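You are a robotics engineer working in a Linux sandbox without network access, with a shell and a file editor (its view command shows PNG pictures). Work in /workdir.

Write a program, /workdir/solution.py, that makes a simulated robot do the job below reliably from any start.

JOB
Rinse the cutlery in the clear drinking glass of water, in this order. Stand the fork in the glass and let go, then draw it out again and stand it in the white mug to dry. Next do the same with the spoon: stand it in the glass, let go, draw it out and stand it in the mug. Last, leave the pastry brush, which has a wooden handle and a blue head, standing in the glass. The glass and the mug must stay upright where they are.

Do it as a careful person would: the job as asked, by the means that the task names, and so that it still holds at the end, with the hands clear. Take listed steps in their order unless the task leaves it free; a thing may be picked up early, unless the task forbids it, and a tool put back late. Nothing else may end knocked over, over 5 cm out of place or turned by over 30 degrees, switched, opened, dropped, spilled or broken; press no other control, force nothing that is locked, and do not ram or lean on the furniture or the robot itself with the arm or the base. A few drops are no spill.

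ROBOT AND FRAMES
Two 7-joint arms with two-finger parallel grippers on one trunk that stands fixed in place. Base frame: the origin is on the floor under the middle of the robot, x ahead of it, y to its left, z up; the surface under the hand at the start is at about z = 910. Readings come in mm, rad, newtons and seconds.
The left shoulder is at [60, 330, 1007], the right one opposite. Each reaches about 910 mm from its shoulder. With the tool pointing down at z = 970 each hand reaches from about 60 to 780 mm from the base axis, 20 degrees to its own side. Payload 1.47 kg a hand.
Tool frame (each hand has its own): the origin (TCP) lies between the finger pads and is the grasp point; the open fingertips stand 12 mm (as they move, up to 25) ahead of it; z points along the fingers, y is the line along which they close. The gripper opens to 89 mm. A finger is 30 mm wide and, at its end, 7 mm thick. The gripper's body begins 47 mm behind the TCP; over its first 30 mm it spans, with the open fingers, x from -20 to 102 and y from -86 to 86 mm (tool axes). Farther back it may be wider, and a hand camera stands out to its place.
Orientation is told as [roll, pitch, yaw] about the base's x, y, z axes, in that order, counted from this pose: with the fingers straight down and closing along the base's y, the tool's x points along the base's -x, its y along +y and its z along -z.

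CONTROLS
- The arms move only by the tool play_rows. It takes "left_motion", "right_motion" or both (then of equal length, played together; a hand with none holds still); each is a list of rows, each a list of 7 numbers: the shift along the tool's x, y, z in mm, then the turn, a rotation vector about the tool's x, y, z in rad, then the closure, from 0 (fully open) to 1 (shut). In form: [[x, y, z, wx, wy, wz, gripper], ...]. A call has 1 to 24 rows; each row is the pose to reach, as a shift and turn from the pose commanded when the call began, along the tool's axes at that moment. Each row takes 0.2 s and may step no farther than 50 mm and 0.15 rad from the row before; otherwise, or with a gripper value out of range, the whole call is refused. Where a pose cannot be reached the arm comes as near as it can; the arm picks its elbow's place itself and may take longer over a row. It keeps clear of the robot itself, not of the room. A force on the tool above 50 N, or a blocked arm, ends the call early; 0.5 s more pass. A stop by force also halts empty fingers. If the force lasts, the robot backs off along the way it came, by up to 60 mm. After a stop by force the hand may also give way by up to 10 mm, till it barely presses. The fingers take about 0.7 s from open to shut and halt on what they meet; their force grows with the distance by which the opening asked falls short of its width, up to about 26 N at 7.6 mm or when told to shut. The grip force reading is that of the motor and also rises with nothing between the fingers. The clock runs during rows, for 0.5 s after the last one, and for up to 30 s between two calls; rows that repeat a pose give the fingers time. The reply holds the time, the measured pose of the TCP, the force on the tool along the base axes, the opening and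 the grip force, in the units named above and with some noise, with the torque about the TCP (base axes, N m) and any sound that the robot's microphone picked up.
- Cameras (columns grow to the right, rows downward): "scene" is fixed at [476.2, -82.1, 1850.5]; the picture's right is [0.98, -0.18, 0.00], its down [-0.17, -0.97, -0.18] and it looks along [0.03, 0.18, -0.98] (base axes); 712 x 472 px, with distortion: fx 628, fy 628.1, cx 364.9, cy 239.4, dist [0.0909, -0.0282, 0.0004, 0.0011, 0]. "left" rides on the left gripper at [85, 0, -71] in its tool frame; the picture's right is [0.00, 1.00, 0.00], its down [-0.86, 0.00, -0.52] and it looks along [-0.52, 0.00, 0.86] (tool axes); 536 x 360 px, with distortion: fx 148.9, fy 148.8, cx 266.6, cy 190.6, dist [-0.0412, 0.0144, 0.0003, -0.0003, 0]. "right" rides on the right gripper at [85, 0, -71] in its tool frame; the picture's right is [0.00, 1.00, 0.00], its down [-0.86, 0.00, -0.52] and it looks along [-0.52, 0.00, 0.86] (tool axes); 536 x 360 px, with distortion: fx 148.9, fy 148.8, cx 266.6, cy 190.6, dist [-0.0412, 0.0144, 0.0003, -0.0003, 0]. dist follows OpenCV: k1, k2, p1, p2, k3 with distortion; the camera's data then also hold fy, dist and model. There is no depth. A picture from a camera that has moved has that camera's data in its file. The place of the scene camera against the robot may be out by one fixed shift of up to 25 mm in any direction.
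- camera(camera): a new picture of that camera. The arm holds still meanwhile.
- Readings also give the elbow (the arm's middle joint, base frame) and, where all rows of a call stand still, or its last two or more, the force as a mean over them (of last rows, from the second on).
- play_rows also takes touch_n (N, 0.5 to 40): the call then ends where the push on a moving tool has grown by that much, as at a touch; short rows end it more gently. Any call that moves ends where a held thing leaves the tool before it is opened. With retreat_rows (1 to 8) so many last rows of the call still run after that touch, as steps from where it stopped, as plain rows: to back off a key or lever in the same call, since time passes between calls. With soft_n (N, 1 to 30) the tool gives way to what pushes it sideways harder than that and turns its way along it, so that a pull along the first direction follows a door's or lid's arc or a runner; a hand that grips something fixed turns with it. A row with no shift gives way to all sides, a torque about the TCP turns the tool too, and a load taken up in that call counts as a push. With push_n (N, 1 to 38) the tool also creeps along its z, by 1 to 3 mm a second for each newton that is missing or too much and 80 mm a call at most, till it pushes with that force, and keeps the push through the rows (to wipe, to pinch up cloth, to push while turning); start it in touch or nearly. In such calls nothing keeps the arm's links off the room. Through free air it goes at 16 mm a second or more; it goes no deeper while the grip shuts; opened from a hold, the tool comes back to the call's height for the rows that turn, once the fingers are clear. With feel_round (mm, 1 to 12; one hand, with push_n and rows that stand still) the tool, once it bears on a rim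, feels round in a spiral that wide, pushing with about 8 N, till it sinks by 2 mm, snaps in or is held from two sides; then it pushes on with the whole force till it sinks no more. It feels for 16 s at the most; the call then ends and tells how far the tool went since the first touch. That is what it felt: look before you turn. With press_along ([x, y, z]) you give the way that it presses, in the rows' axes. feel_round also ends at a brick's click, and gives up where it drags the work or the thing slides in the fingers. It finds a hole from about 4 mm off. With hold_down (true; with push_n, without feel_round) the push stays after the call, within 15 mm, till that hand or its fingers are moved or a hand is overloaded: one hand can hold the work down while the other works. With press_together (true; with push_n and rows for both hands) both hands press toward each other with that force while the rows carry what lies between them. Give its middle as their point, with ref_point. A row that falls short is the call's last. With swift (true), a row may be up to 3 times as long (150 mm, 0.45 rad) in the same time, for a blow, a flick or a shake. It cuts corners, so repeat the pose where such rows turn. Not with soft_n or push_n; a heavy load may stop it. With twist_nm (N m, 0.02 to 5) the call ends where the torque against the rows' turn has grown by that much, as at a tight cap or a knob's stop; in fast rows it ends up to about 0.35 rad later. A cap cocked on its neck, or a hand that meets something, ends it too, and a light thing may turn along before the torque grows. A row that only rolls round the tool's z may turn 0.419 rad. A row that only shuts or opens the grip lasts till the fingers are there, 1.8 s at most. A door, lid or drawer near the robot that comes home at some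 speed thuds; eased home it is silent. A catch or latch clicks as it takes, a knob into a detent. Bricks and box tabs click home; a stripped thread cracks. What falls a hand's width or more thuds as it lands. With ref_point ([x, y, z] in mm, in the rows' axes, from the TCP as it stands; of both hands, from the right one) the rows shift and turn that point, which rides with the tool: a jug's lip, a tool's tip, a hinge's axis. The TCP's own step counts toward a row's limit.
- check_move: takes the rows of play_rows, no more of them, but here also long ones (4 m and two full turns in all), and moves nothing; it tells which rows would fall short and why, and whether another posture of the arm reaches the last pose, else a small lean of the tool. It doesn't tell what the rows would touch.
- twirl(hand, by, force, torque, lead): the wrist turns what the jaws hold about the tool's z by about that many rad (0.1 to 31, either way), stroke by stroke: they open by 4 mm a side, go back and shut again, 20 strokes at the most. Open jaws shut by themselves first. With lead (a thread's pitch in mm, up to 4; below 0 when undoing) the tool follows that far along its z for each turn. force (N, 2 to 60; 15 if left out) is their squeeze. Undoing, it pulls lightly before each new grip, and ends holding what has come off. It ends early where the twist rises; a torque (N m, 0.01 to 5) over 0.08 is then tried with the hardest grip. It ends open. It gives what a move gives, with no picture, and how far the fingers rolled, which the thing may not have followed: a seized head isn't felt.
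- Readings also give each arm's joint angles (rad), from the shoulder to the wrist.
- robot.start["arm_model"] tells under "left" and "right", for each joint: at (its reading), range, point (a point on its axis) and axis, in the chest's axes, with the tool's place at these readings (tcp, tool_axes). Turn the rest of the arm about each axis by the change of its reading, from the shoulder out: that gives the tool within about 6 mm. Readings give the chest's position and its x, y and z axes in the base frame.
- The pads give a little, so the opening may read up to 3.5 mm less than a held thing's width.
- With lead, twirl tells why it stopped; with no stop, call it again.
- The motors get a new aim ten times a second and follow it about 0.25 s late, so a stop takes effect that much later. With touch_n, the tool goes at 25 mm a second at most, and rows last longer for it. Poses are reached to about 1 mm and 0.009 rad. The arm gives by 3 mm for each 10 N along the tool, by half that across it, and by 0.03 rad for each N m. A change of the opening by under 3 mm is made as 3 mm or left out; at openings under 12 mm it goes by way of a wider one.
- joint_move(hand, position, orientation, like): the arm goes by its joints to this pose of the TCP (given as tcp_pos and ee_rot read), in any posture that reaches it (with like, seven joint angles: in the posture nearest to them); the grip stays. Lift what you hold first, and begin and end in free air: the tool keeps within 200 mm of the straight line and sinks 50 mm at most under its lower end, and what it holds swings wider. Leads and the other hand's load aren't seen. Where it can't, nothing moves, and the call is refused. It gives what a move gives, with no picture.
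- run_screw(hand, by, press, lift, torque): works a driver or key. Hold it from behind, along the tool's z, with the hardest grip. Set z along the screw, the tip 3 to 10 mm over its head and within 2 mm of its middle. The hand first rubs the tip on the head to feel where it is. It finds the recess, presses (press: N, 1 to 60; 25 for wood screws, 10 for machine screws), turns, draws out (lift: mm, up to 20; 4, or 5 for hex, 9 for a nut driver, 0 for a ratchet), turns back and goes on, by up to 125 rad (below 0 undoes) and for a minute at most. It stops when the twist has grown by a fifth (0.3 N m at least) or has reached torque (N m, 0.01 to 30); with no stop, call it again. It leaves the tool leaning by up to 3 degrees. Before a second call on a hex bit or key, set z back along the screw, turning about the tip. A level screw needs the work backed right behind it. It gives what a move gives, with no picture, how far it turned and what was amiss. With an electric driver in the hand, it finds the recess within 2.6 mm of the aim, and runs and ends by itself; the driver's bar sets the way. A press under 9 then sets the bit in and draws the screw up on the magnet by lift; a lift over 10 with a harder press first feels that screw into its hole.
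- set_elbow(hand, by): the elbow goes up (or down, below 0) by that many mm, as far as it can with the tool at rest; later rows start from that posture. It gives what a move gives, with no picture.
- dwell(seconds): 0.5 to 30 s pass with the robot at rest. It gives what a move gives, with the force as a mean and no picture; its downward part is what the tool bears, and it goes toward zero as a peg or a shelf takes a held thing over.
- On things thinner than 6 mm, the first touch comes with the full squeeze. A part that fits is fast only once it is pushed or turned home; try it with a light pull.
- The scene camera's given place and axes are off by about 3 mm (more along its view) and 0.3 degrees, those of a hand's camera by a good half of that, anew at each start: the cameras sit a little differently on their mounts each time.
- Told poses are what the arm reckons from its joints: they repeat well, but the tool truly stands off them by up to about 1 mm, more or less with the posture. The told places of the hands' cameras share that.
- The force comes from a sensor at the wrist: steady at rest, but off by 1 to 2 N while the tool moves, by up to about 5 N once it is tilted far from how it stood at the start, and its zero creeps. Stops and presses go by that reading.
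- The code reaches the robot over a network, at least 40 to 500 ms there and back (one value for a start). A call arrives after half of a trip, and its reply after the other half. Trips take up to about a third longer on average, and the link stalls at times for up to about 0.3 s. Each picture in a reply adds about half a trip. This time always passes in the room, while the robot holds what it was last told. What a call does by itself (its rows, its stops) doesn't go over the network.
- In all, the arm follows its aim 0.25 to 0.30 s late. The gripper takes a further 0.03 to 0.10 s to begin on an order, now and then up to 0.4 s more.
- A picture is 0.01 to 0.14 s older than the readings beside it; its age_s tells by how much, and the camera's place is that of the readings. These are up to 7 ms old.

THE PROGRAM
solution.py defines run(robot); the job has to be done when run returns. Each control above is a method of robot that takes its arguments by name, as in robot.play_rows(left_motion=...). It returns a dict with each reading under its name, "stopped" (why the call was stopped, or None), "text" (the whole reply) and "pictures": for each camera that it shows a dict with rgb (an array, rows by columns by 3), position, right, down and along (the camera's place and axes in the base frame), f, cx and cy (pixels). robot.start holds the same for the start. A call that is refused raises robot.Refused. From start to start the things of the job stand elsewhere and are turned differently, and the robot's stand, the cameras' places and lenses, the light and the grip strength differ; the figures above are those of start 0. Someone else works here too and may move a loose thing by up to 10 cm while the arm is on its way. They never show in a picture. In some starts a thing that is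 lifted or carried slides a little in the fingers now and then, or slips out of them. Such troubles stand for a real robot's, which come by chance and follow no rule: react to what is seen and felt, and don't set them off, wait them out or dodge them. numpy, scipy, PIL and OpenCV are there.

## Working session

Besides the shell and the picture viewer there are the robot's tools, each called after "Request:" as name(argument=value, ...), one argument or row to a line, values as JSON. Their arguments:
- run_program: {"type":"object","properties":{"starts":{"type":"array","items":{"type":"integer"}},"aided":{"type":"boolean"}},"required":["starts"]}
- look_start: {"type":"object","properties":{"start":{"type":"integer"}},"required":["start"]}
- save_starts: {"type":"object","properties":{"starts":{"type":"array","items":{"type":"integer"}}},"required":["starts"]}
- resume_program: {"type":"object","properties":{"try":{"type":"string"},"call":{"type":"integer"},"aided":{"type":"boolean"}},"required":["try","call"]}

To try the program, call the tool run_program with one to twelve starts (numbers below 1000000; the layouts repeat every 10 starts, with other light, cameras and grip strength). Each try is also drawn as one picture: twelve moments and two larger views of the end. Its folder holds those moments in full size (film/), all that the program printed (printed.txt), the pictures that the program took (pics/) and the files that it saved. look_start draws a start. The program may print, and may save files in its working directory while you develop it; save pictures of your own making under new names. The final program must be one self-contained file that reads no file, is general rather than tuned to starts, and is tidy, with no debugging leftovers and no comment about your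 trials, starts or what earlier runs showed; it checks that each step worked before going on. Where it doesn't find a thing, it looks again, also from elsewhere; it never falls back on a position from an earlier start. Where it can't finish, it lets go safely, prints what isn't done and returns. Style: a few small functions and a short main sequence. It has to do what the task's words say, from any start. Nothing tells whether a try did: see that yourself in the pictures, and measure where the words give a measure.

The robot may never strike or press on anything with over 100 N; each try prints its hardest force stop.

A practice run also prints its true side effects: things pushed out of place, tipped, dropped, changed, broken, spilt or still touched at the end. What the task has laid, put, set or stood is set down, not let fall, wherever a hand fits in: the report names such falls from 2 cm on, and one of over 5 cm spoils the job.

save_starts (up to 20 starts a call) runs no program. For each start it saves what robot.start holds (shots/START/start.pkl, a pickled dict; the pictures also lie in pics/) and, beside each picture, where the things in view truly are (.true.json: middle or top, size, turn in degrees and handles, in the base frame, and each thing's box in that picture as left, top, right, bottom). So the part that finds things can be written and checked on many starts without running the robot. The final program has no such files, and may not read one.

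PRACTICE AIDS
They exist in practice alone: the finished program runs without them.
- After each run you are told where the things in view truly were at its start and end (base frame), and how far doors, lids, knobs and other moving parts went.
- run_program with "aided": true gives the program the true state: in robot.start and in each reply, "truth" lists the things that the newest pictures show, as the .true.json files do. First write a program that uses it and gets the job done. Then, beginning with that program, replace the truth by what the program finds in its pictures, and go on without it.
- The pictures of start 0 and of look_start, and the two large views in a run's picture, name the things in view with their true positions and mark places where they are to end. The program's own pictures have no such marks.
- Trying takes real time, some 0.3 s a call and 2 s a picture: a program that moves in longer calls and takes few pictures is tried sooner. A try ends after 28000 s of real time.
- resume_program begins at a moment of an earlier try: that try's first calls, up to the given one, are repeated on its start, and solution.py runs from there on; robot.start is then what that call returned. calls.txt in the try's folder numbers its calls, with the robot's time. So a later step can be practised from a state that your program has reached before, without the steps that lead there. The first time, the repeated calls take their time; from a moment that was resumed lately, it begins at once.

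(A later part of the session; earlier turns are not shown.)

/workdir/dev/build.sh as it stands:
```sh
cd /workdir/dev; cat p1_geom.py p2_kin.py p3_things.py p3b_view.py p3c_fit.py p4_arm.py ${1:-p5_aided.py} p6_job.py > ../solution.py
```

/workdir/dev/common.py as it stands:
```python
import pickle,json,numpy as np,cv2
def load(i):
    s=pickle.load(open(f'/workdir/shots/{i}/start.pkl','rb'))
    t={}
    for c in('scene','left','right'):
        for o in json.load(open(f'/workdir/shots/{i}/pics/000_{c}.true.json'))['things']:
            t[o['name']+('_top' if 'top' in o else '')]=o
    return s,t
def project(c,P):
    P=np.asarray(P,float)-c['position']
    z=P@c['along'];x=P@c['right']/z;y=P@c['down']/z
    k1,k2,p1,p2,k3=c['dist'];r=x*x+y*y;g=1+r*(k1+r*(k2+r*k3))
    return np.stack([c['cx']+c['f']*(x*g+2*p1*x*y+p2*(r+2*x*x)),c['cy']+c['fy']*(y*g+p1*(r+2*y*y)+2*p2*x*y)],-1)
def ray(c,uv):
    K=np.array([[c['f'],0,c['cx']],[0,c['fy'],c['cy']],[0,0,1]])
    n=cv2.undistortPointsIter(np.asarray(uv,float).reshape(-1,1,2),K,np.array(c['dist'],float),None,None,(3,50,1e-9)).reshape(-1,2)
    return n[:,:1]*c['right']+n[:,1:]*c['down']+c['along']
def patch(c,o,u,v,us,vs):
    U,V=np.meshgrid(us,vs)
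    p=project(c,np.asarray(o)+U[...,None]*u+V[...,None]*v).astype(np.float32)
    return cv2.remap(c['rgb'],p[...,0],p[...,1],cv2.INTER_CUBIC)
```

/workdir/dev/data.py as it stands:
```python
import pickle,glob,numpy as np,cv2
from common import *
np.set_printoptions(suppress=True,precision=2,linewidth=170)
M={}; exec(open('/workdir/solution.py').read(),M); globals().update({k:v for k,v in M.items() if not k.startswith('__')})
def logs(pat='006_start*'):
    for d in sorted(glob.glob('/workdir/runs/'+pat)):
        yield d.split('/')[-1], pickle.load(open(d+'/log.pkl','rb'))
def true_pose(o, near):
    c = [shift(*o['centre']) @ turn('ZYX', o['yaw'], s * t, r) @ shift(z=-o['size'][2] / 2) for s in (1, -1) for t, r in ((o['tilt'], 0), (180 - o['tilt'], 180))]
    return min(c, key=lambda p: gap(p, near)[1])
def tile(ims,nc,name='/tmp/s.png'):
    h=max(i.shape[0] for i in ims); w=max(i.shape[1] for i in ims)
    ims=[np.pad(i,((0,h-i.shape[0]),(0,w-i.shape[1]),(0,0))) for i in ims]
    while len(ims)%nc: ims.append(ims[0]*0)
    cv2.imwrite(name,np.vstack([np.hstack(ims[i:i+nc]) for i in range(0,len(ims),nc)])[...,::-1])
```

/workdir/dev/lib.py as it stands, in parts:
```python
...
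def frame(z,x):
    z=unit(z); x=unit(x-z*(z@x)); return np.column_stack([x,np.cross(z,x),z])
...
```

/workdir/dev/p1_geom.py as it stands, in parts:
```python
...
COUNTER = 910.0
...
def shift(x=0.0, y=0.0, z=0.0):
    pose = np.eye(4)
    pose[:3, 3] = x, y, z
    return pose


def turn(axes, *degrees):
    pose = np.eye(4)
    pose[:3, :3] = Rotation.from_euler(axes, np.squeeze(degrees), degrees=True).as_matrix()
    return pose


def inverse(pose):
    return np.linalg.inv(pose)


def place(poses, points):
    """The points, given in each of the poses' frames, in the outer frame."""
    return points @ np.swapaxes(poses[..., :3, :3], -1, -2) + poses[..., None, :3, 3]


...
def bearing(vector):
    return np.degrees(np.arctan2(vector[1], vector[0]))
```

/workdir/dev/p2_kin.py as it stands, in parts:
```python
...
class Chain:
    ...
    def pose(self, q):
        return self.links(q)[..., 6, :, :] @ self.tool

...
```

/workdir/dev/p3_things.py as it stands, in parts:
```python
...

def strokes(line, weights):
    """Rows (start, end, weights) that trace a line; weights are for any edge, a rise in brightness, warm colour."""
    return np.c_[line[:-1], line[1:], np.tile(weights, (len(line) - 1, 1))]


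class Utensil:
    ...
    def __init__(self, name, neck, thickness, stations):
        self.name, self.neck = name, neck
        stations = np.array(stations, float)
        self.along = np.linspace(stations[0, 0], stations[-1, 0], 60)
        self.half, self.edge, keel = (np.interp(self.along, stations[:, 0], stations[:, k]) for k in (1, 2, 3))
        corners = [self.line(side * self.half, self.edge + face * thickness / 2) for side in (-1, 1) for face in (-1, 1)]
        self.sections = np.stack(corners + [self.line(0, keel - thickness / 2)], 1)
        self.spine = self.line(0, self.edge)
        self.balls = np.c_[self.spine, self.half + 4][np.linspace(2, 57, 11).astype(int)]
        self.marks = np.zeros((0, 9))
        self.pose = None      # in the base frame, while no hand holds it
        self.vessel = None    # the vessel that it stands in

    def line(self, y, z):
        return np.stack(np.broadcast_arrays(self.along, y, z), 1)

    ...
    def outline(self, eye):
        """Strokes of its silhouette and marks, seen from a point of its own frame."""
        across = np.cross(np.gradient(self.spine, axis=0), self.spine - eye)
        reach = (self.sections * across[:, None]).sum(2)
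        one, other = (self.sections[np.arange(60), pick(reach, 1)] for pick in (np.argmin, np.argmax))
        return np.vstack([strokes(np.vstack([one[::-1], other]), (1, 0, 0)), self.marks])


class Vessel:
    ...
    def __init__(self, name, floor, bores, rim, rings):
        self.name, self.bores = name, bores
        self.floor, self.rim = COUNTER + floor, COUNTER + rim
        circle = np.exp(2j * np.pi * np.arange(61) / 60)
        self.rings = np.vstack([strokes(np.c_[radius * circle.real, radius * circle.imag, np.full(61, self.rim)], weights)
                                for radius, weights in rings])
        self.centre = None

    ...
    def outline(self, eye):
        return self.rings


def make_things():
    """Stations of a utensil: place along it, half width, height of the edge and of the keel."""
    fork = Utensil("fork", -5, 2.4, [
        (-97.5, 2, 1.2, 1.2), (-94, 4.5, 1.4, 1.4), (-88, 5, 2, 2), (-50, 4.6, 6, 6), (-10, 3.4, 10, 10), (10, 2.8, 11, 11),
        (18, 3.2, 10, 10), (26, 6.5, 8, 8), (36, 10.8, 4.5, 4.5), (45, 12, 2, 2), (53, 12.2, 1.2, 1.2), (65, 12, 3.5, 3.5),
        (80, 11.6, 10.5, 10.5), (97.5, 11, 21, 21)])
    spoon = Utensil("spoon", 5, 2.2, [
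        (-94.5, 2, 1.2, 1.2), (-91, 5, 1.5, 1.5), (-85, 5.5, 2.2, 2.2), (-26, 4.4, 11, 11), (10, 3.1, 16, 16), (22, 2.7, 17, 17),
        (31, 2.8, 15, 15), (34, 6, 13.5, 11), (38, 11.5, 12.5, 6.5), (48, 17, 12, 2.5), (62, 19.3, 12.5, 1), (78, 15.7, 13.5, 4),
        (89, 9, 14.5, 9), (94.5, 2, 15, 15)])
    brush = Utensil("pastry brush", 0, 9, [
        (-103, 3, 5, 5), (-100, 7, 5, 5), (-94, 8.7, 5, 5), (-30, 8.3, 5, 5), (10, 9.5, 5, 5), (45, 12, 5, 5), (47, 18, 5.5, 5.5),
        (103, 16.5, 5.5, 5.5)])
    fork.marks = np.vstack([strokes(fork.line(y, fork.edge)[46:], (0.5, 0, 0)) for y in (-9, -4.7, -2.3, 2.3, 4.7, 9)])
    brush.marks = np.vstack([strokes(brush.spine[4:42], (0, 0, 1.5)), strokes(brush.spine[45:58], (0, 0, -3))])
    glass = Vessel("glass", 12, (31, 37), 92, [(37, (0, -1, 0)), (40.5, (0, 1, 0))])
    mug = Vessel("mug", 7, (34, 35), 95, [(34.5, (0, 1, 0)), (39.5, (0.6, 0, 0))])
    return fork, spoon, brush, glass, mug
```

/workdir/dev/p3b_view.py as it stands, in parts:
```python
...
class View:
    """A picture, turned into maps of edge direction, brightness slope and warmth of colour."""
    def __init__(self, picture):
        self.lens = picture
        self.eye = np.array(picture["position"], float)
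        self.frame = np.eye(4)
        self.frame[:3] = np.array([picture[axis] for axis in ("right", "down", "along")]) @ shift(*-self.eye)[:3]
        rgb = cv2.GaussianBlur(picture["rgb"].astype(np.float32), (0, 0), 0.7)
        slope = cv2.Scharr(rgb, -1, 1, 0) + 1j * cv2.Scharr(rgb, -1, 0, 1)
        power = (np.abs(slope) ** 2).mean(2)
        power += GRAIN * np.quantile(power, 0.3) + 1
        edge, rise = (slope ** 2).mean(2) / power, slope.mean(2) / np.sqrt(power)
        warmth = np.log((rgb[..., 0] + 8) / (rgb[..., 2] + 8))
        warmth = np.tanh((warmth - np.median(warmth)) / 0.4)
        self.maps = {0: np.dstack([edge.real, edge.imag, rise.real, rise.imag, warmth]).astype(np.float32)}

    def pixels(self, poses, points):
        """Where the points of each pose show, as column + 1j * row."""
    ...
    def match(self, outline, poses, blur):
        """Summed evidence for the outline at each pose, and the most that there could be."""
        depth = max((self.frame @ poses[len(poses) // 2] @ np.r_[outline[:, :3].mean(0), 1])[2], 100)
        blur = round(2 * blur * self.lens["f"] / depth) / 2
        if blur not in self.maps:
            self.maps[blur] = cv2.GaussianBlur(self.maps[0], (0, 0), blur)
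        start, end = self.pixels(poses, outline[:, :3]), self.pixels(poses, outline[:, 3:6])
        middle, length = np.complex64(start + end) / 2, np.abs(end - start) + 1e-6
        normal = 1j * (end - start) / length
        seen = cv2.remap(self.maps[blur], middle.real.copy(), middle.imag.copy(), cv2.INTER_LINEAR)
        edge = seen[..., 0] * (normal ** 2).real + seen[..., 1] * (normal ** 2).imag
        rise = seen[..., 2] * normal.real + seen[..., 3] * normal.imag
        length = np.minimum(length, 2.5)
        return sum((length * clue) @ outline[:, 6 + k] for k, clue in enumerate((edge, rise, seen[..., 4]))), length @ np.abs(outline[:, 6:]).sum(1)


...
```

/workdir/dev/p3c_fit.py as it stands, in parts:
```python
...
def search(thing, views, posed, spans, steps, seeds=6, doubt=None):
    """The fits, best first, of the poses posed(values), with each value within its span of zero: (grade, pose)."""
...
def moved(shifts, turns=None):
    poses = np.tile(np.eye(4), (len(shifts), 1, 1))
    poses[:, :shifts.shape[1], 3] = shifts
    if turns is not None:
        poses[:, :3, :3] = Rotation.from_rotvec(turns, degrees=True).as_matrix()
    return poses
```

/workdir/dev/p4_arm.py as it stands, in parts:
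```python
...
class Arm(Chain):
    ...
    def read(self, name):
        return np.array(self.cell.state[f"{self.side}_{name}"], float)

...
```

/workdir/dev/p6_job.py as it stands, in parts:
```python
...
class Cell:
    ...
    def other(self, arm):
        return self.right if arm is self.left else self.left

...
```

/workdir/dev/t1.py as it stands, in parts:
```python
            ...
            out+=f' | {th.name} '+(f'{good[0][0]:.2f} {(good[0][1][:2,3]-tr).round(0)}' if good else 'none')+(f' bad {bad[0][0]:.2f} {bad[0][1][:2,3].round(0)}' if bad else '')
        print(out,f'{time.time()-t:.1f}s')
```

View /tmp/s.png

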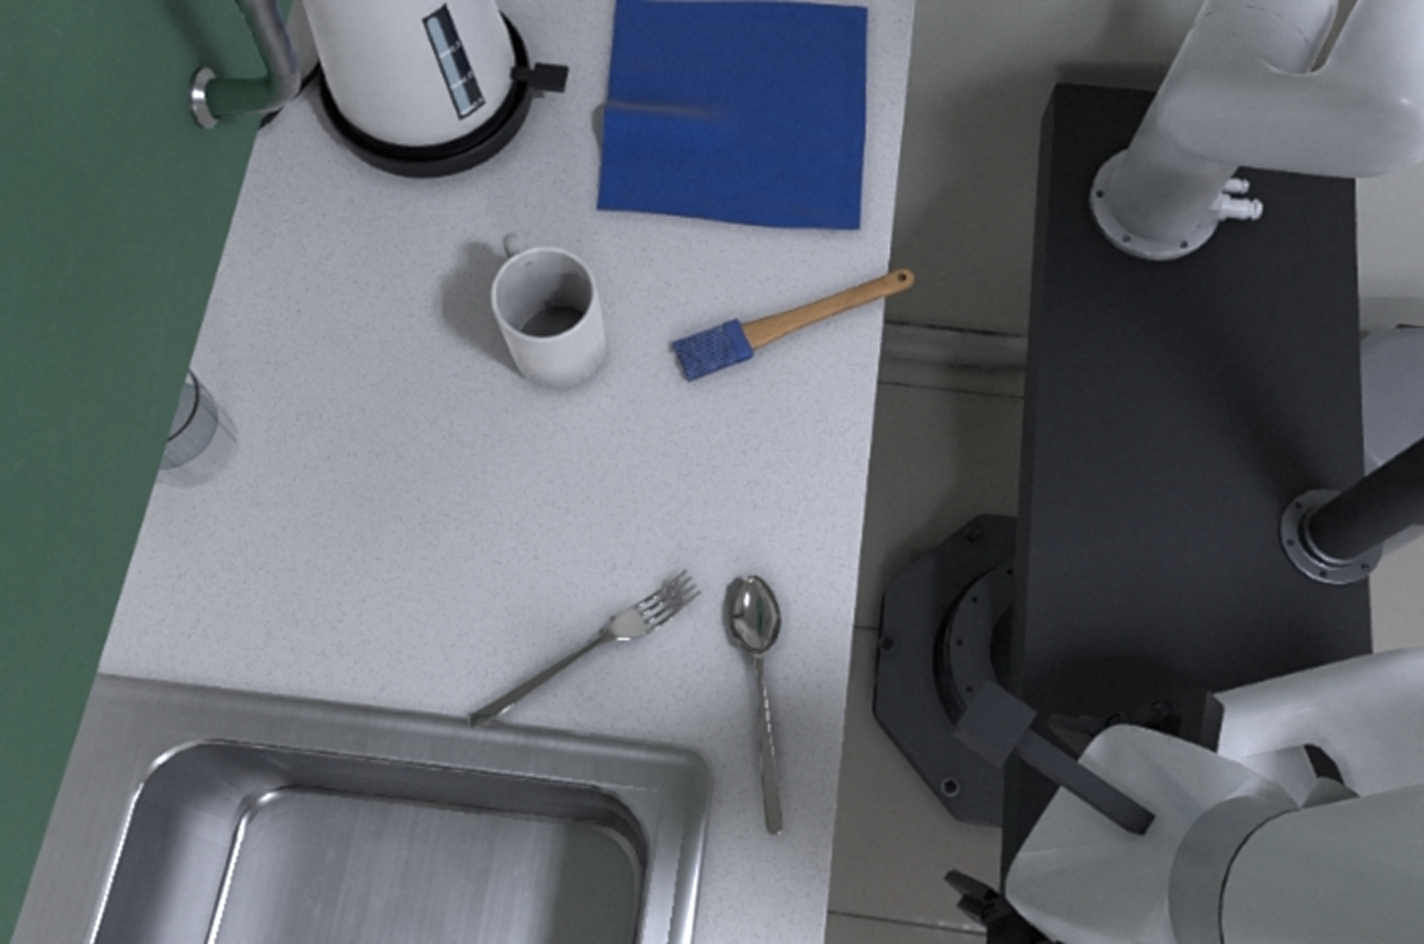

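```bash
cd /workdir/dev; cat > t3.py <<'E'
from data import *
import time,sys
fork,spoon,brush,glass,mug=make_things()
rows=[]
for name,L in logs():
    last={}
    for i,(tag,cam,pic,info) in enumerate(L):
        last.update({k:v for k,v in info['truth'].items()})
        if tag=='scene' : continue
        v=View(pic)
        for th,key in((glass,'tumbler_top'),(mug,'mug_top')):
            if key not in last: continue
            tr=np.array(last[key]['top'][:2]); c=np.r_[tr,th.rim]
            px=v.pixels(np.eye(4)[None],c[None])[0,0]; dv=c-v.eye; dist=np.linalg.norm(dv); el=np.degrees(np.arcsin(-dv[2]/dist))
            if not(20<px.real<516 and 20<px.imag<340) or dist>420 or (v.frame@np.r_[c,1])[2]<50: continue
            F=search(th,[v],lambda p: moved(p+tr+(31,-22)),(130,130),(5,5),4)
            d=[np.linalg.norm(f[1][:2,3]-tr) for f in F]
            good=[f for f,e in zip(F,d) if e<8]; bad=[f for f,e in zip(F,d) if e>=8]
            rows.append((int(name[-2:]),i,th is mug,cam=='left',dist,el,px.real,px.imag,good[0][0] if good else 0,*((good[0][1][:2,3]-tr) if good else (0,0)),bad[0][0] if bad else 0))
R=np.array(rows); np.save('/tmp/ves.npy',R)
for m in (0,1):
  for lo,hi in((0,200),(200,280),(280,420)):
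    for e0,e1 in((0,25),(25,40),(40,60),(60,90)):
        r=R[(R[:,2]==m)&(R[:,4]>=lo)&(R[:,4]<hi)&(R[:,5]>=e0)&(R[:,5]<e1)]
        if len(r): 
            g=r[r[:,8]>0]
            print('mug' if m else 'glass',lo,e0,'n',len(r),'good q',np.quantile(r[:,8],[.1,.5,.9]),'bad q',np.quantile(r[:,11],[.5,.9,1]),'wins',(r[:,8]>r[:,11]).mean().round(2),'err',np.quantile(np.hypot(g[:,9],g[:,10]),[.5,.9]) if len(g) else '')
E
time python t3.py
```

```text
glass 0 0 n 1 good q [0. 0. 0.] bad q [0.16 0.16 0.16] wins 0.0 err 
glass 0 25 n 2 good q [0.52 0.7  0.89] bad q [0.17 0.18 0.19] wins 1.0 err [1.43 1.7 ]
glass 0 40 n 3 good q [0.18 0.89 0.9 ] bad q [0.2  0.22 0.23] wins 0.67 err [0.71 0.83]
glass 0 60 n 10 good q [0.   0.61 0.65] bad q [0.21 0.25 0.28] wins 0.7 err [2.69 3.74]
glass 200 0 n 4 good q [0.  0.  0.4] bad q [0.22 0.24 0.24] wins 0.25 err [7.38 7.38]
glass 200 25 n 17 good q [0.45 0.75 0.94] bad q [0.17 0.19 0.2 ] wins 0.94 err [1.74 4.85]
glass 200 40 n 136 good q [0.56 0.74 0.91] bad q [0.2  0.24 0.8 ] wins 0.99 err [1.95 3.66]
glass 200 60 n 19 good q [0.55 0.65 0.7 ] bad q [0.2  0.24 0.28] wins 1.0 err [2.55 3.99]
glass 280 0 n 34 good q [0.   0.05 0.58] bad q [0.16 0.21 0.52] wins 0.5 err [3.81 5.3 ]
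glass 280 25 n 51 good q [0.24 0.55 0.85] bad q [0.18 0.25 0.28] wins 0.9 err [2.91 5.63]
glass 280 40 n 66 good q [0.57 0.71 0.92] bad q [0.19 0.26 0.55] wins 0.94 err [2.79 4.95]
glass 280 60 n 70 good q [0.   0.33 0.6 ] bad q [0.2  0.24 0.34] wins 0.8 err [2.37 4.11]
mug 0 0 n 1 good q [0.47 0.47 0.47] bad q [0.37 0.37 0.37] wins 1.0 err [3.34 3.34]
mug 0 25 n 3 good q [0.38 0.56 0.78] bad q [0.38 0.39 0.39] wins 0.67 err [2.12 2.87]
mug 0 40 n 18 good q [0.45 0.6  0.74] bad q [0.29 0.41 0.44] wins 1.0 err [1.74 2.9 ]
mug 0 60 n 33 good q [0.   0.37 0.52] bad q [0.36 0.44 0.5 ] wins 0.45 err [2.86 5.69]
mug 200 0 n 4 good q [0.13 0.55 0.8 ] bad q [0.45 0.53 0.56] wins 0.5 err [2.84 4.94]
mug 200 25 n 17 good q [0.   0.78 0.82] bad q [0.44 0.79 0.87] wins 0.76 err [3.39 4.59]
mug 200 40 n 86 good q [0.53 0.71 0.81] bad q [0.38 0.47 0.64] wins 0.94 err [2.86 4.65]
mug 200 60 n 28 good q [0.   0.19 0.53] bad q [0.38 0.45 0.5 ] wins 0.36 err [2.88 4.34]
mug 280 0 n 23 good q [0.   0.48 0.8 ] bad q [0.45 0.66 0.71] wins 0.57 err [3.38 5.45]
mug 280 25 n 78 good q [0.46 0.72 0.82] bad q [0.43 0.6  0.69] wins 0.9 err [3.23 5.8 ]
mug 280 40 n 78 good q [0.36 0.68 0.82] bad q [0.44 0.52 0.63] wins 0.87 err [3.17 4.9 ]
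mug 280 60 n 43 good q [0.   0.42 0.61] bad q [0.39 0.45 0.5 ] wins 0.53 err [3.22 5.84]
real	0m41.497s
user	0m42.010s
sys	0m0.460s
```

```bash
cd /workdir/dev; cat > t4.py <<'E'
from data import *
import time,sys
fork,spoon,brush,glass,mug=make_things(); U={u.name:u for u in (fork,spoon,brush)}
def lie(c): return lambda p: moved(p[:,:2]+c,np.c_[0*p[:,:2],p[:,2]])+shift(z=COUNTER)-np.eye(4)
def rep(F,o,tol):
    tr=np.array(o['centre'][:2])
    d=[(np.linalg.norm(f[1][:2,3]-tr),(bearing(f[1][:3,0])-o['yaw']+180)%360-180) for f in F]
    good=[(f,e) for f,e in zip(F,d) if e[0]<tol and abs(e[1])<10]; bad=[(f,e) for f,e in zip(F,d) if not(e[0]<tol and abs(e[1])<10)]
    s=(f'{good[0][0][0]:.2f} {((good[0][0][1][:2,3]-tr)@good[0][0][1][:2,:2]).round(0)} {good[0][1][1]:.0f}' if good else 'none')
    return s+(f' bad {bad[0][0][0]:.2f} {bad[0][1][0]:.0f} {bad[0][1][1]:.0f}' if bad else '')
for name,L in logs():
    tag,cam,pic,info=L[1]; v=View(pic); out=name[-2:]
    for u in U.values():
        t=time.time(); F=search(u,[v],lie((500,50)),(260,300,180),(8,8,6),10)
        out+=f' | {u.name[:5]} '+(rep(F,info['truth'][u.name],30) if u.name in info['truth'] else '-')
    print(out,f'{time.time()-t:.1f}s')
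    for i,(tag,cam,pic,info) in enumerate(L):
        if tag=='lying' and info['name'] in info['truth']:
            u=U[info['name']]; o=info['truth'][u.name]
            t=time.time(); F=search(u,[View(pic)],lie(np.array(o['centre'][:2])+(31,-22)),(130,130,180),(7,7,5),8)
            print('     ',i,u.name[:5],rep(F,o,10),f'{time.time()-t:.1f}s')
E
time python t4.py
```

```text
20 | fork none bad 0.82 209 -6 | spoon 0.86 [-1. 12.] 1 bad 0.73 210 -108 | pastr 0.93 [0. 9.] -0 bad 0.60 57 -180 1.1s
      2 fork 0.76 [-3. -2.] -0 bad 0.56 21 10 0.5s
      3 fork 0.72 [-2. -2.] 0 bad 0.47 46 162 0.5s
      30 spoon 0.84 [-3.  1.] 2 bad 0.59 54 -175 0.3s
      31 spoon 0.78 [-2. -1.] -0 bad 0.54 63 -176 0.4s
      58 pastr 0.91 [-5. -1.] 0 bad 0.57 60 179 0.4s
      59 pastr 0.87 [-6. -1.] 0 bad 0.56 61 179 0.4s
21 | fork 0.73 [-16.   4.] 0 bad 0.62 150 -87 | spoon 0.75 [-11.   6.] 1 bad 0.69 101 -14 | pastr 0.90 [-5.  8.] 0 bad 0.56 60 179 1.1s
      2 fork 0.75 [ 0. -1.] -1 bad 0.53 65 -1 0.5s
      3 fork 0.77 [-0. -1.] -0 bad 0.52 86 21 0.5s
      30 spoon 0.81 [-1.  1.] 1 bad 0.56 142 -152 0.3s
      31 spoon 0.75 [ 1. -1.] -0 bad 0.52 65 -179 0.4s
      58 pastr 0.90 [-4. -1.] -0 bad 0.58 59 178 0.5s
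      59 pastr 0.87 [-4. -0.] -0 bad 0.74 14 0 0.5s
22 | fork none bad 0.73 270 127 | spoon 0.78 [ 2. -8.] 2 bad 0.72 103 144 | pastr 0.88 [-13.   4.] 0 bad 0.52 69 -178 1.2s
      2 fork none bad 0.73 101 127 0.5s
      3 fork 0.74 [-3. -0.] -0 bad 0.54 150 -84 0.5s
      4 fork 0.73 [-4. -0.] -0 bad 0.58 174 -171 0.4s
      5 fork 0.71 [-5. -0.] -0 bad 0.55 131 164 0.5s
      32 spoon 0.80 [3. 4.] 3 bad 0.55 55 -179 0.3s
      33 spoon 0.76 [ 6. -0.] -1 bad 0.58 75 172 0.4s
      60 pastr 0.90 [-4. -3.] 0 bad 0.74 15 1 0.4s
      61 pastr 0.87 [-3. -2.] -0 bad 0.55 58 -178 0.5s
23 | fork none bad 0.78 81 -40 | spoon none bad 0.74 164 -64 | pastr 0.90 [  2. -13.] -1 bad 0.54 57 -178 1.0s
      2 fork none bad 0.80 75 -40 0.4s
      3 fork none bad 0.81 81 -39 0.4s
      30 spoon 0.66 [-4.  4.] 2 bad 0.59 187 4 0.3s
      31 spoon 0.66 [-4.  2.] 1 bad 0.59 126 170 0.3s
      58 pastr 0.86 [3. 0.] 0 bad 0.62 56 -178 0.4s
      59 pastr 0.87 [2. 2.] -1 bad 0.60 68 180 0.5s
24 | fork none bad 0.72 170 -152 | spoon 0.84 [5. 2.] -2 bad 0.69 144 -25 | pastr 0.91 [-7. -1.] 0 bad 0.53 61 -179 1.1s
      2 fork 0.68 [-4. -4.] -1 bad 0.55 76 -1 0.4s
      3 fork 0.71 [-4. -2.] 0 bad 0.55 123 -163 0.5s
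      30 spoon 0.76 [-1. -5.] -2 bad 0.61 54 -176 0.3s
      31 spoon 0.80 [ 0. -1.] -0 bad 0.66 53 -2 0.3s
      58 pastr 0.89 [-4. -0.] 1 bad 0.77 12 0 0.4s
      59 pastr 0.88 [-2. -0.] 0 bad 0.57 59 178 0.4s
25 | fork none bad 0.76 493 64 | spoon 0.65 [-16.   8.] -5 bad 0.67 382 -134 | pastr 0.89 [8. 3.] -0 bad 0.54 45 -179 1.0s
      2 fork 0.78 [-1.  1.] 0 bad 0.76 76 154 0.4s
      3 fork none bad 0.74 109 -29 0.5s
      30 spoon 0.79 [-7. -1.] 2 bad 0.55 74 -170 0.3s
      31 spoon 0.67 [-3. -1.] 1 bad 0.59 11 2 0.3s
      58 pastr 0.91 [-6. -1.] -0 bad 0.61 66 180 0.4s
      59 pastr 0.85 [-6. -1.] -0 bad 0.58 63 -179 0.4s
26 | fork none bad 0.77 127 -113 | spoon 0.78 [-13.  -4.] -2 bad 0.73 154 -149 | pastr 0.92 [-5. 13.] 0 bad 0.58 61 179 0.9s
      2 fork 0.75 [-2.  3.] 1 bad 0.73 15 176 0.4s
      3 fork 0.82 [1. 1.] 0 bad 0.66 6 176 0.5s
      30 spoon 0.73 [-4. -3.] -3 bad 0.59 110 10 0.3s
      31 spoon 0.73 [-3. -2.] -2 bad 0.58 140 -174 0.3s
27 | fork 0.77 [-16.  -4.] 0 bad 0.73 162 90 | spoon 0.80 [11.  7.] -1 bad 0.77 148 -164 | pastr 0.92 [-0. -9.] 1 bad 0.62 54 -180 0.9s
      2 fork 0.69 [-5.  1.] 1 bad 0.62 29 10 0.4s
      3 fork 0.65 [ 0. -1.] -2 bad 0.58 104 -168 0.4s
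      30 spoon 0.75 [-1.  3.] 1 bad 0.56 215 91 0.3s
      31 spoon 0.77 [-0.  3.] 1 bad 0.59 115 -179 0.3s
28 | fork none bad 0.82 110 -3 | spoon 0.88 [-4. -0.] 3 bad 0.74 215 -15 | pastr 0.92 [-6. -1.] -0 bad 0.61 61 179 1.0s
      2 fork none bad 0.75 97 0 0.5s
      3 fork none bad 0.70 91 174 0.5s
29 | fork none bad 0.79 156 -97 | spoon 0.86 [-0.  3.] -0 bad 0.74 82 -1 | pastr 0.92 [0. 1.] 1 bad 0.60 54 -179 1.0s
      2 fork 0.67 [-2.  0.] -0 bad 0.53 78 -4 0.4s
      3 fork 0.72 [-3.  1.] -0 bad 0.51 87 3 0.4s
      30 spoon 0.70 [-3. -3.] -2 bad 0.56 201 -108 0.3s
      31 spoon 0.60 [-4.  2.] 1 bad 0.67 200 -111 0.3s
      58 pastr 0.84 [-7.  1.] 1 bad 0.54 59 -179 0.4s
      59 pastr 0.81 [-5.  1.] 0 bad 0.71 14 0 0.4s
real	0m53.347s
user	0m55.923s
sys	0m1.678s
```

```bash
cd /workdir/dev; cat > t5.py <<'E'
from data import *
fork,spoon,brush,glass,mug=make_things(); U={u.name:u for u in (fork,spoon,brush)}
ims=[]
for nm in ('fork','spoon'):
  for name,L in logs():
    sel=[L[1]]+[l for l in L if l[0]=='lying' and l[3]['name']==nm][:1]
    if len(sel)<2: sel=sel*2
    for tag,cam,pic,info in sel:
        o=info['truth'][nm]; T=shift(*o['centre'][:2],COUNTER+6)@turn('Z',o['yaw'])
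        im=patch(pic,T[:3,3],T[:3,0],T[:3,1],np.arange(-140,140,0.8),np.arange(-45,45,0.8))
        ims.append(np.clip(im*(170/np.median(im)),0,255).astype(np.uint8))
tile(ims,4)
E
python t5.py
```

```text
(no output)
```

View /tmp/s.png

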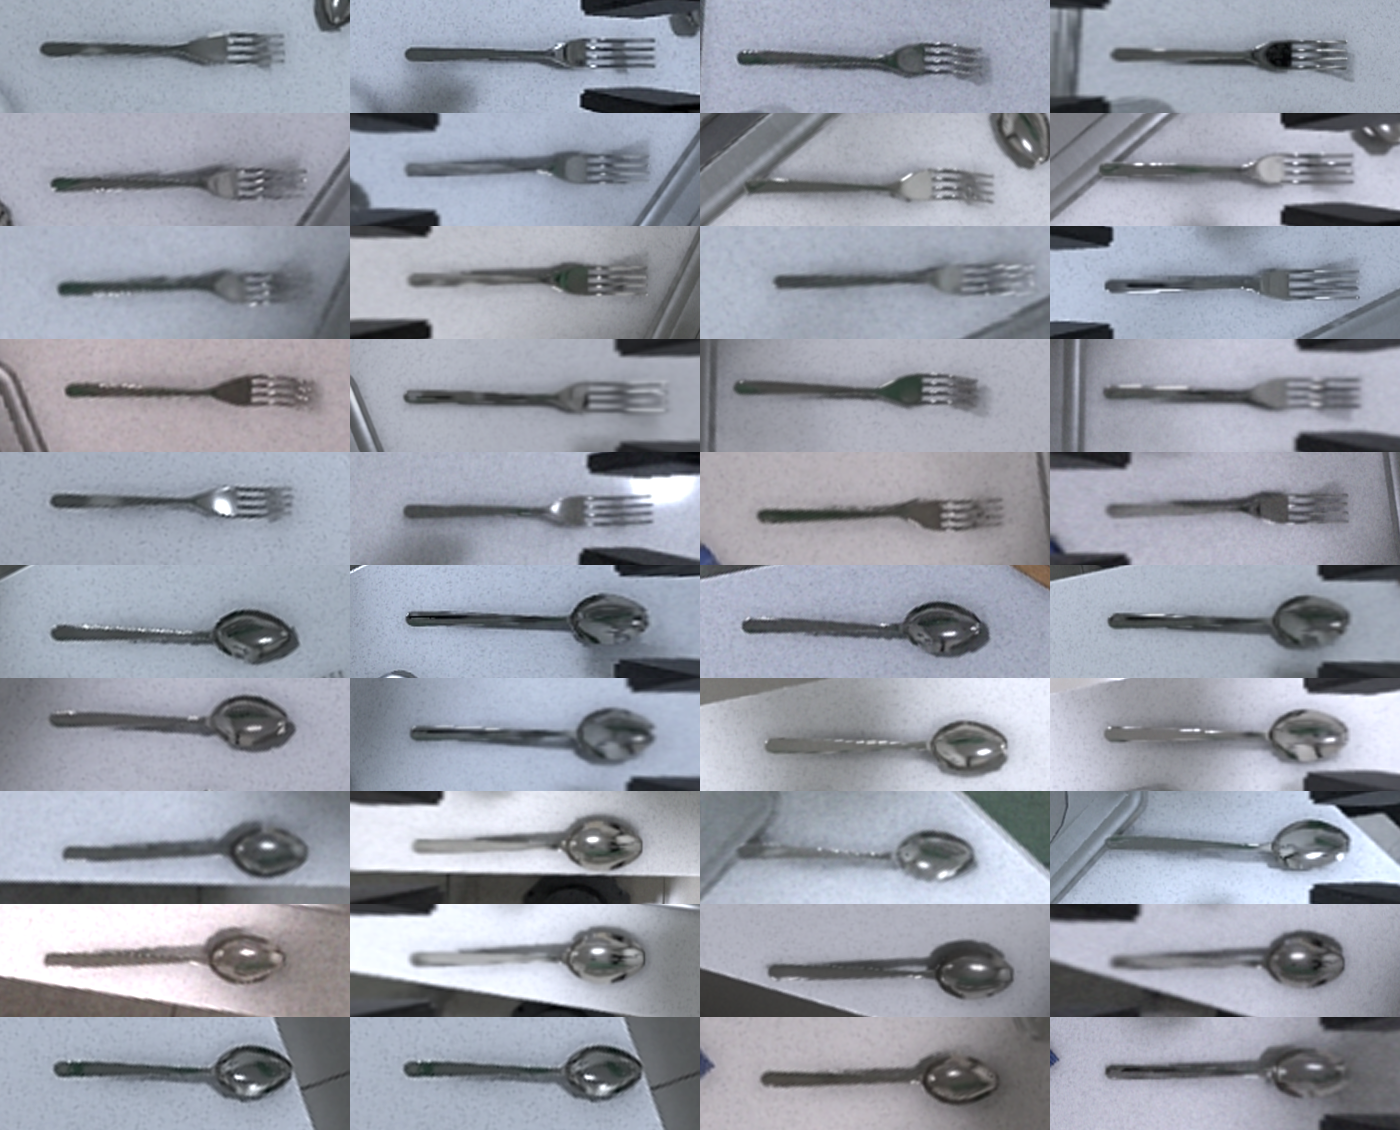

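```bash
cd /workdir/dev; cat > t6.py <<'E'
from data import *
import time,sys
from scipy.optimize import minimize
fork,spoon,brush,glass,mug=make_things(); U={u.name:u for u in (fork,spoon)}
def lie(c): return lambda p: moved(p[:,:2]+c,np.c_[0*p[:,:2],p[:,2]])+shift(z=COUNTER)-np.eye(4)
class V2(View):
    def __init__(s,pic):
        super().__init__(pic)
        g=cv2.cvtColor(pic['rgb'],cv2.COLOR_RGB2GRAY)
        dark=np.tanh(np.log((cv2.medianBlur(g,61)+8.)/(cv2.GaussianBlur(g,(0,0),.7)+8.))/0.25)
        s.maps[0]=np.dstack([s.maps[0],dark,np.hypot(s.maps[0][...,0],s.maps[0][...,1])]).astype(np.float32)
    def clues(s,line,pose):
        start,end=s.pixels(pose[None],line[:,:3]),s.pixels(pose[None],line[:,3:6])
        middle,length=np.complex64(start+end)/2,np.abs(end-start)+1e-6; normal=1j*(end-start)/length
        seen=cv2.remap(s.maps[0],middle.real.copy(),middle.imag.copy(),cv2.INTER_LINEAR)
        edge=seen[...,0]*(normal**2).real+seen[...,1]*(normal**2).imag; rise=seen[...,2]*normal.real+seen[...,3]*normal.imag
        return np.array([(length*c).sum()/length.sum() for c in (edge,rise,seen[...,5],seen[...,6])])
def feats(u,v,pose):
    o=u.outline(place(inverse(pose),v.eye[None])[0])[:119]; hd=o[:,0]>28; w=(1,0,0)
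    S=lambda l: strokes(l,w)
    ends=[np.c_[np.linspace(a,b,12),np.full(12,y),np.full(12,3)] for a,b in((u.along[0]-8,u.along[0]-40),(u.along[-1]+10,u.along[-1]+40)) for y in (-4,0,4)]
    G=[o[~hd],o[hd],S(u.spine[:38]),np.vstack([S(u.line(k*u.half,u.edge)[39:]) for k in(-.7,0,.7)]),np.vstack([S(e) for e in ends[:3]]),np.vstack([S(e) for e in ends[3:]]),
       np.vstack([S(u.line(k*(u.half+9),u.edge)[:34]) for k in(-1,1)]),np.vstack([S(u.line(k*(u.half+9),u.edge)[36:]) for k in(-1,1)])]
    return np.array([v.clues(g,pose) for g in G])
D=[]
for name,L in logs():
    for i,(tag,cam,pic,info) in enumerate(L):
        if i==1 or (tag=='lying' and info['name'] in U):
            v=View(pic); v2=V2(pic)
            for u in U.values():
                if u.name not in info['truth'] or (tag=='lying' and info['name']!=u.name): continue
                o=info['truth'][u.name]; c=np.array(o['centre'][:2])
                F=search(u,[v],lie((500,50)),(260,300,180),(8,8,6),25) if i==1 else search(u,[v],lie(c+(31,-22)),(130,130,180),(7,7,5),16)
                for ob in ('fork','spoon'):
                    if ob in info['truth']:
                        for fl in(0,180): F+=search(u,[v],lambda p: lie(np.array(info['truth'][ob]['centre'][:2]))(p+(0,0,info['truth'][ob]['yaw']+fl)),(20,20,6),(4,4,3),2)
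                d=[(np.linalg.norm(f[1][:2,3]-c),abs((bearing(f[1][:3,0])-o['yaw']+180)%360-180)) for f in F]
                good=sorted([f for f,e in zip(F,d) if e[0]<(26 if i==1 else 10) and e[1]<8],key=lambda f:-f[0])[:1]; bad=[f for f,e in zip(F,d) if e[0]>45 or e[1]>20]
                if good: D.append((name,i,u.name,feats(u,v2,good[0][1]),np.array([feats(u,v2,f[1]) for f in bad])))
pickle.dump(D,open('/tmp/D.pkl','wb'))
E
time python t6.py; cat > t7.py <<'E'
import pickle,numpy as np
from scipy.optimize import minimize
np.set_printoptions(suppress=True,precision=2,linewidth=170)
D=pickle.load(open('/tmp/D.pkl','rb'))
names='handle_outline head_outline spine head_in beyond_handle beyond_head flank_handle flank_head'.split()
for nm in('fork','spoon'):
    d=[x for x in D if x[2]==nm]; P=np.array([x[3] for x in d]); N=np.concatenate([x[4] for x in d])
    print(nm,len(P),len(N),'   edge rise dark busy')
    def f(w):
        w_=w[:-1].reshape(8,4); a=(P*w_).sum((1,2))+w[-1]; b=(N*w_).sum((1,2))+w[-1]
        return np.logaddexp(0,-a).mean()+4*np.logaddexp(0,b).mean()+0.002*(w[:-1]**2).sum()
    w=minimize(f,np.zeros(33)).x; W=w[:-1].reshape(8,4)
    for k,n in enumerate(names): print(f'{n:15}',P[:,k].mean(0),P[:,k].std(0),N[:,k].mean(0),'w',W[k])
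    a=(P*W).sum((1,2))+w[-1]; b=(N*W).sum((1,2))+w[-1]; print(np.sort(a)[:6],np.sort(b)[-6:])
E
python t7.py
```

```text
fork 32 727    edge rise dark busy
handle_outline  [ 0.83 -0.71  0.76  0.92] [0.08 0.26 0.18 0.06] [ 0.64 -0.12  0.31  0.81] w [ 2.92 -1.04  1.24  1.3 ]
head_outline    [ 0.74 -0.69  0.49  0.9 ] [0.08 0.19 0.34 0.05] [ 0.51 -0.36  0.09  0.69] w [ 3.52 -0.91  1.86  2.27]
spine           [ 0.38 -0.01  0.9   0.67] [0.2  0.37 0.17 0.15] [0.54 0.02 0.33 0.73] w [-0.75 -0.07  1.63 -0.34]
head_in         [0.27 0.02 0.62 0.77] [0.14 0.1  0.35 0.09] [ 0.57 -0.03  0.29  0.74] w [-2.74  0.34 -0.1   0.84]
beyond_handle   [-0.12  0.02 -0.19  0.32] [0.23 0.08 0.28 0.2 ] [0.28 0.05 0.1  0.5 ] w [-1.46  0.67 -1.32  0.17]
beyond_head     [-0.08  0.07 -0.19  0.42] [0.15 0.17 0.27 0.18] [ 0.33 -0.01  0.13  0.6 ] w [-0.68  0.47 -1.58 -0.15]
flank_handle    [ 0.33  0.01 -0.    0.5 ] [0.18 0.13 0.15 0.13] [ 0.28 -0.01  0.07  0.52] w [ 0.58 -0.12 -2.37 -0.52]
flank_head      [ 0.27  0.05 -0.2   0.46] [0.15 0.14 0.26 0.13] [ 0.09 -0.04 -0.03  0.35] w [ 0.6   0.97 -3.96 -0.62]
[0.6  0.91 1.64 1.89 1.98 2.  ] [-0.97 -0.95 -0.72  0.69  1.11  1.75]
spoon 28 629    edge rise dark busy
handle_outline  [ 0.82 -0.7   0.66  0.91] [0.08 0.24 0.34 0.06] [ 0.66 -0.27  0.33  0.8 ] w [ 0.49 -1.69  1.46  0.06]
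head_outline    [ 0.66 -0.49  0.45  0.89] [0.12 0.23 0.42 0.06] [ 0.3  -0.13  0.13  0.59] w [3.41 0.31 0.93 2.12]
spine           [ 0.39 -0.28  0.77  0.61] [0.15 0.26 0.36 0.16] [0.57 0.04 0.43 0.73] w [-1.01 -2.24  0.68 -1.07]
head_in         [ 0.27 -0.02  0.57  0.83] [0.09 0.12 0.41 0.06] [0.25 0.01 0.16 0.55] w [-0.3   0.93 -0.11  2.08]
beyond_handle   [ 0.01  0.04 -0.22  0.31] [0.1  0.16 0.41 0.1 ] [0.25 0.02 0.15 0.58] w [-0.03  0.49 -0.99 -1.57]
beyond_head     [-0.08 -0.02 -0.33  0.36] [0.15 0.2  0.41 0.17] [ 0.07 -0.02  0.    0.42] w [-0.39 -0.6  -2.01 -1.49]
flank_handle    [ 0.3   0.04 -0.14  0.49] [0.15 0.13 0.27 0.12] [ 0.26 -0.01  0.1   0.5 ] w [-1.35  0.45 -3.37 -1.89]
flank_head      [0.4  0.13 0.   0.66] [0.15 0.18 0.21 0.1 ] [ 0.11 -0.03  0.07  0.45] w [ 3.41  0.99 -0.5   2.07]
[0.4  0.63 0.98 1.28 1.91 1.91] [-1.04 -0.88 -0.76 -0.75 -0.46  0.  ]
real	0m54.154s
user	0m56.105s
sys	0m1.282s
```

```bash
cd /workdir/dev; python - <<'E'
s=open('p3_things.py').read()
s=s.replace('''    """Rows (start, end, weights) that trace a line; weights are for any edge, a rise in brightness, warm colour."""
    return np.c_[line[:-1], line[1:], np.tile(weights, (len(line) - 1, 1))]''','''    """Rows (start, end, weights) that trace a line, with the weight of each clue that is sought along it."""
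    return np.c_[line[:-1], line[1:], np.tile([edge, rise, warm, dark], (len(line) - 1, 1))]''').replace("def strokes(line, weights):","def strokes(line, edge=0, rise=0, warm=0, dark=0):")
s=s.replace("self.marks = np.zeros((0, 9))","self.marks = np.zeros((0, 10))")
s=s.replace('''        return np.vstack([strokes(np.vstack([one[::-1], other]), (1, 0, 0)), self.marks])''','''        ends = [np.linspace(other[0], one[0], 4), np.linspace(one[-1], other[-1], 2 + int(self.half[-1]))]
        return np.vstack([strokes(line, edge=1, rise=self.rise) for line in (one, other[::-1], *ends)] + [self.marks])''')
s=s.replace('''strokes(np.c_[radius * circle.real, radius * circle.imag, np.full(61, self.rim)], weights)''','''strokes(np.c_[radius * circle.real, radius * circle.imag, np.full(61, self.rim)], *weights)''')
a=s.index("    fork.marks = "); b=s.index("    glass = Vessel")
s=s[:a]+'''    for steel in (fork, spoon):
        steel.rise = 0.5
        flanks = [strokes(steel.line(side * (steel.half + 9), steel.edge), dark=-0.5) for side in (-1, 1)]
        beyond = [strokes(steel.spine[end] + np.outer(way * np.arange(8, 42, 3), (1, 0, 0)), edge=-1.5, dark=-1.5) for end, way in ((0, -1), (-1, 1))]
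        steel.marks = np.vstack([strokes(steel.spine, dark=0.8)] + flanks + beyond)
    brush.rise = 0
    brush.marks = np.vstack([strokes(brush.spine[1:42], warm=1.5), strokes(brush.spine[44:59], warm=-3)])
'''+s[b:]
open('p3_things.py','w').write(s)
s=open('p3b_view.py').read()
s=s.replace('''        self.maps = {0: np.dstack([edge.real, edge.imag, rise.real, rise.imag, warmth]).astype(np.float32)}''','''        grey = rgb.mean(2)
        dark = np.tanh(np.log((cv2.medianBlur(np.uint8(grey), 61) + 8.0) / (grey + 8)) / 0.25).clip(-0.3)
        self.maps = {0: np.dstack([edge.real, edge.imag, rise.real, rise.imag, warmth, dark]).astype(np.float32)}''')
s=s.replace("enumerate((edge, rise, seen[..., 4]))","enumerate((edge, rise, seen[..., 4], seen[..., 5]))")
open('p3b_view.py','w').write(s)
E
sh build.sh; python t4.py; cat > t5.py <<'E'
from data import *
fork,spoon,brush,glass,mug=make_things(); U={u.name:u for u in (fork,spoon,brush)}
ims=[]
for nm in ('pastry brush',):
  for name,L in logs():
    for tag,cam,pic,info in [l for l in L if l[0]=='lying' and l[3]['name']==nm][:2]:
        o=info['truth'][nm]; T=shift(*o['centre'][:2],COUNTER+9)@turn('Z',o['yaw'])
        im=patch(pic,T[:3,3],T[:3,0],T[:3,1],np.arange(-120,120,0.4),np.arange(-30,30,0.4))
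        im=np.clip(im*(170/np.median(im)),0,255).astype(np.uint8)
        for k in(-1,1): cv2.polylines(im,[np.int32(np.c_[(brush.along+120)/.4,(k*brush.half+30)/.4])],False,(255,0,0))
        ims.append(im)
tile(ims,2)
E
python t5.py
```

```text
20 | fork 0.56 [-20.  -6.] -1 bad 0.52 193 110 | spoon 0.55 [-2. 11.] -0 bad 0.52 210 -108 | pastr 0.92 [2. 9.] 0 bad 0.56 57 -180 1.4s
      2 fork 0.56 [-1. -1.] -0 bad 0.52 11 -0 0.8s
      3 fork 0.48 [-2. -3.] -0 bad 0.39 6 180 0.8s
      30 spoon 0.59 [-2.  0.] 2 bad 0.38 54 -175 0.7s
      31 spoon 0.51 [-1. -1.] -1 bad 0.41 52 -176 0.8s
      58 pastr 0.87 [-4. -1.] 0 bad 0.63 22 1 0.5s
      59 pastr 0.82 [-3. -1.] 0 bad 0.63 17 0 0.5s
21 | fork 0.57 [-15.   3.] 0 bad 0.47 88 18 | spoon 0.49 [-1.  7.] 2 bad 0.52 100 -14 | pastr 0.88 [-3.  8.] 0 bad 0.52 61 179 1.1s
      2 fork 0.55 [1. 0.] -0 bad 0.40 86 19 0.8s
      3 fork 0.53 [ 0. -1.] 1 bad 0.41 85 21 0.8s
      30 spoon 0.57 [-1.  1.] -0 bad 0.36 53 -178 0.8s
      31 spoon 0.47 [ 0. -1.] -1 bad 0.38 51 -176 0.7s
      58 pastr 0.85 [ 2. -1.] -0 bad 0.73 13 0 0.4s
      59 pastr 0.82 [-4. -0.] -0 bad 0.68 16 0 0.5s
22 | fork 0.55 [-6. 10.] 0 bad 0.47 129 -142 | spoon 0.52 [-11.  -8.] 2 bad 0.51 106 144 | pastr 0.87 [-12.   4.] 0 bad 0.48 70 -178 1.2s
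      2 fork 0.52 [-2. -1.] -0 bad 0.38 7 178 0.8s
      3 fork 0.39 [ 3. -0.] -1 bad 0.40 70 -9 0.8s
      4 fork 0.52 [-1. -1.] -0 bad 0.39 7 177 0.8s
      5 fork 0.49 [-1. -0.] -0 bad 0.34 94 -149 0.9s
      32 spoon 0.56 [1. 1.] 1 bad 0.36 49 -177 0.8s
      33 spoon 0.46 [ 3. -0.] -1 bad 0.38 59 -178 0.8s
      60 pastr 0.85 [-3. -3.] -0 bad 0.55 63 180 0.5s
      61 pastr 0.83 [ 2. -2.] -0 bad 0.74 12 0 0.5s
23 | fork 0.57 [-16.  14.] -1 bad 0.42 124 64 | spoon 0.48 [ 7. 13.] 3 bad 0.51 161 -65 | pastr 0.88 [  5. -14.] -0 bad 0.50 57 -178 1.3s
      2 fork 0.52 [-4.  0.] -0 bad 0.50 23 -0 0.9s
      3 fork 0.48 [-3.  1.] -1 bad 0.38 6 -177 0.9s
      30 spoon 0.47 [-4.  4.] 2 bad 0.38 13 176 0.8s
      31 spoon 0.42 [-4.  2.] 1 bad 0.46 121 169 0.8s
      58 pastr 0.86 [3. 1.] 0 bad 0.59 56 -178 0.5s
      59 pastr 0.84 [4. 1.] 0 bad 0.55 81 177 0.5s
24 | fork 0.55 [3. 3.] -0 bad 0.53 150 25 | spoon 0.61 [8. 3.] 0 bad 0.51 144 -25 | pastr 0.89 [-3. -0.] 0 bad 0.49 62 -179 1.2s
      2 fork 0.53 [-1. -4.] 0 bad 0.44 28 -1 0.8s
      3 fork 0.50 [-1. -2.] -0 bad 0.33 130 168 0.8s
      30 spoon 0.54 [-1. -5.] -2 bad 0.40 60 177 0.7s
      31 spoon 0.44 [-2. -5.] -2 bad 0.30 113 -178 0.8s
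      58 pastr 0.86 [-2.  0.] 0 bad 0.74 12 0 0.5s
      59 pastr 0.84 [-3.  1.] 0 bad 0.52 59 178 0.5s
25 | fork 0.55 [14. -3.] -1 bad 0.44 183 -156 | spoon 0.49 [-13.   6.] 1 bad 0.49 204 158 | pastr 0.87 [12.  4.] -1 bad 0.50 45 -179 1.2s
      2 fork 0.57 [-0.  0.] -1 bad 0.44 27 -0 0.8s
      3 fork 0.52 [1. 0.] 0 bad 0.38 135 8 0.8s
      30 spoon 0.58 [-3. -1.] 1 bad 0.34 41 -175 0.7s
      31 spoon 0.42 [-4. -1.] 1 bad 0.35 131 -170 0.8s
      58 pastr 0.87 [-1. -1.] -0 bad 0.55 64 -179 0.5s
      59 pastr 0.81 [-0. -1.] -1 bad 0.53 63 -179 0.5s
26 | fork 0.61 [11. -3.] -0 bad 0.49 147 148 | spoon 0.56 [-13.  -4.] -2 bad 0.53 151 -151 | pastr 0.90 [-3. 13.] 0 bad 0.55 61 179 1.2s
      2 fork 0.58 [-2.  2.] 0 bad 0.55 11 -0 0.8s
      3 fork 0.51 [1. 1.] -0 bad 0.46 14 0 0.9s
      30 spoon 0.50 [-0. -5.] -3 bad 0.50 10 -3 0.8s
      31 spoon 0.46 [ 1. -8.] 0 bad 0.33 116 -178 0.9s
27 | fork 0.64 [-15.  -4.] 0 bad 0.47 13 -176 | spoon 0.51 [10.  7.] -1 bad 0.58 144 -164 | pastr 0.91 [ 5. -9.] 1 bad 0.58 54 -180 1.2s
      2 fork 0.60 [-4. -0.] -0 bad 0.44 2 -176 0.8s
      3 fork 0.50 [ 3. -0.] -0 bad 0.38 106 170 0.8s
      30 spoon 0.47 [-2. -5.] -2 bad 0.38 211 -87 0.7s
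      31 spoon 0.41 [2. 2.] 1 bad 0.34 223 84 0.8s
28 | fork 0.55 [-9. -5.] 1 bad 0.49 196 17 | spoon 0.57 [-2. -2.] -0 bad 0.50 213 -16 | pastr 0.91 [-4. -1.] -0 bad 0.58 62 179 1.1s
      2 fork 0.53 [-3.  3.] -0 bad 0.35 8 -176 0.9s
      3 fork 0.46 [-2.  2.] 0 bad 0.41 4 180 0.9s
29 | fork 0.63 [1. 4.] 0 bad 0.48 90 0 | spoon 0.54 [4. 4.] 1 bad 0.55 82 -1 | pastr 0.90 [1. 1.] 1 bad 0.56 54 -179 1.3s
      2 fork 0.56 [-1. -1.] 0 bad 0.41 79 -5 0.9s
      3 fork 0.47 [-1.  1.] -1 bad 0.38 78 -2 1.0s
      30 spoon 0.51 [-5. -1.] 0 bad 0.39 56 179 0.8s
      31 spoon 0.38 [-2.  1.] 0 bad 0.38 194 -110 0.8s
      58 pastr 0.81 [-2.  1.] 0 bad 0.66 14 1 0.5s
      59 pastr 0.78 [2. 1.] 1 bad 0.68 14 0 0.5s
```

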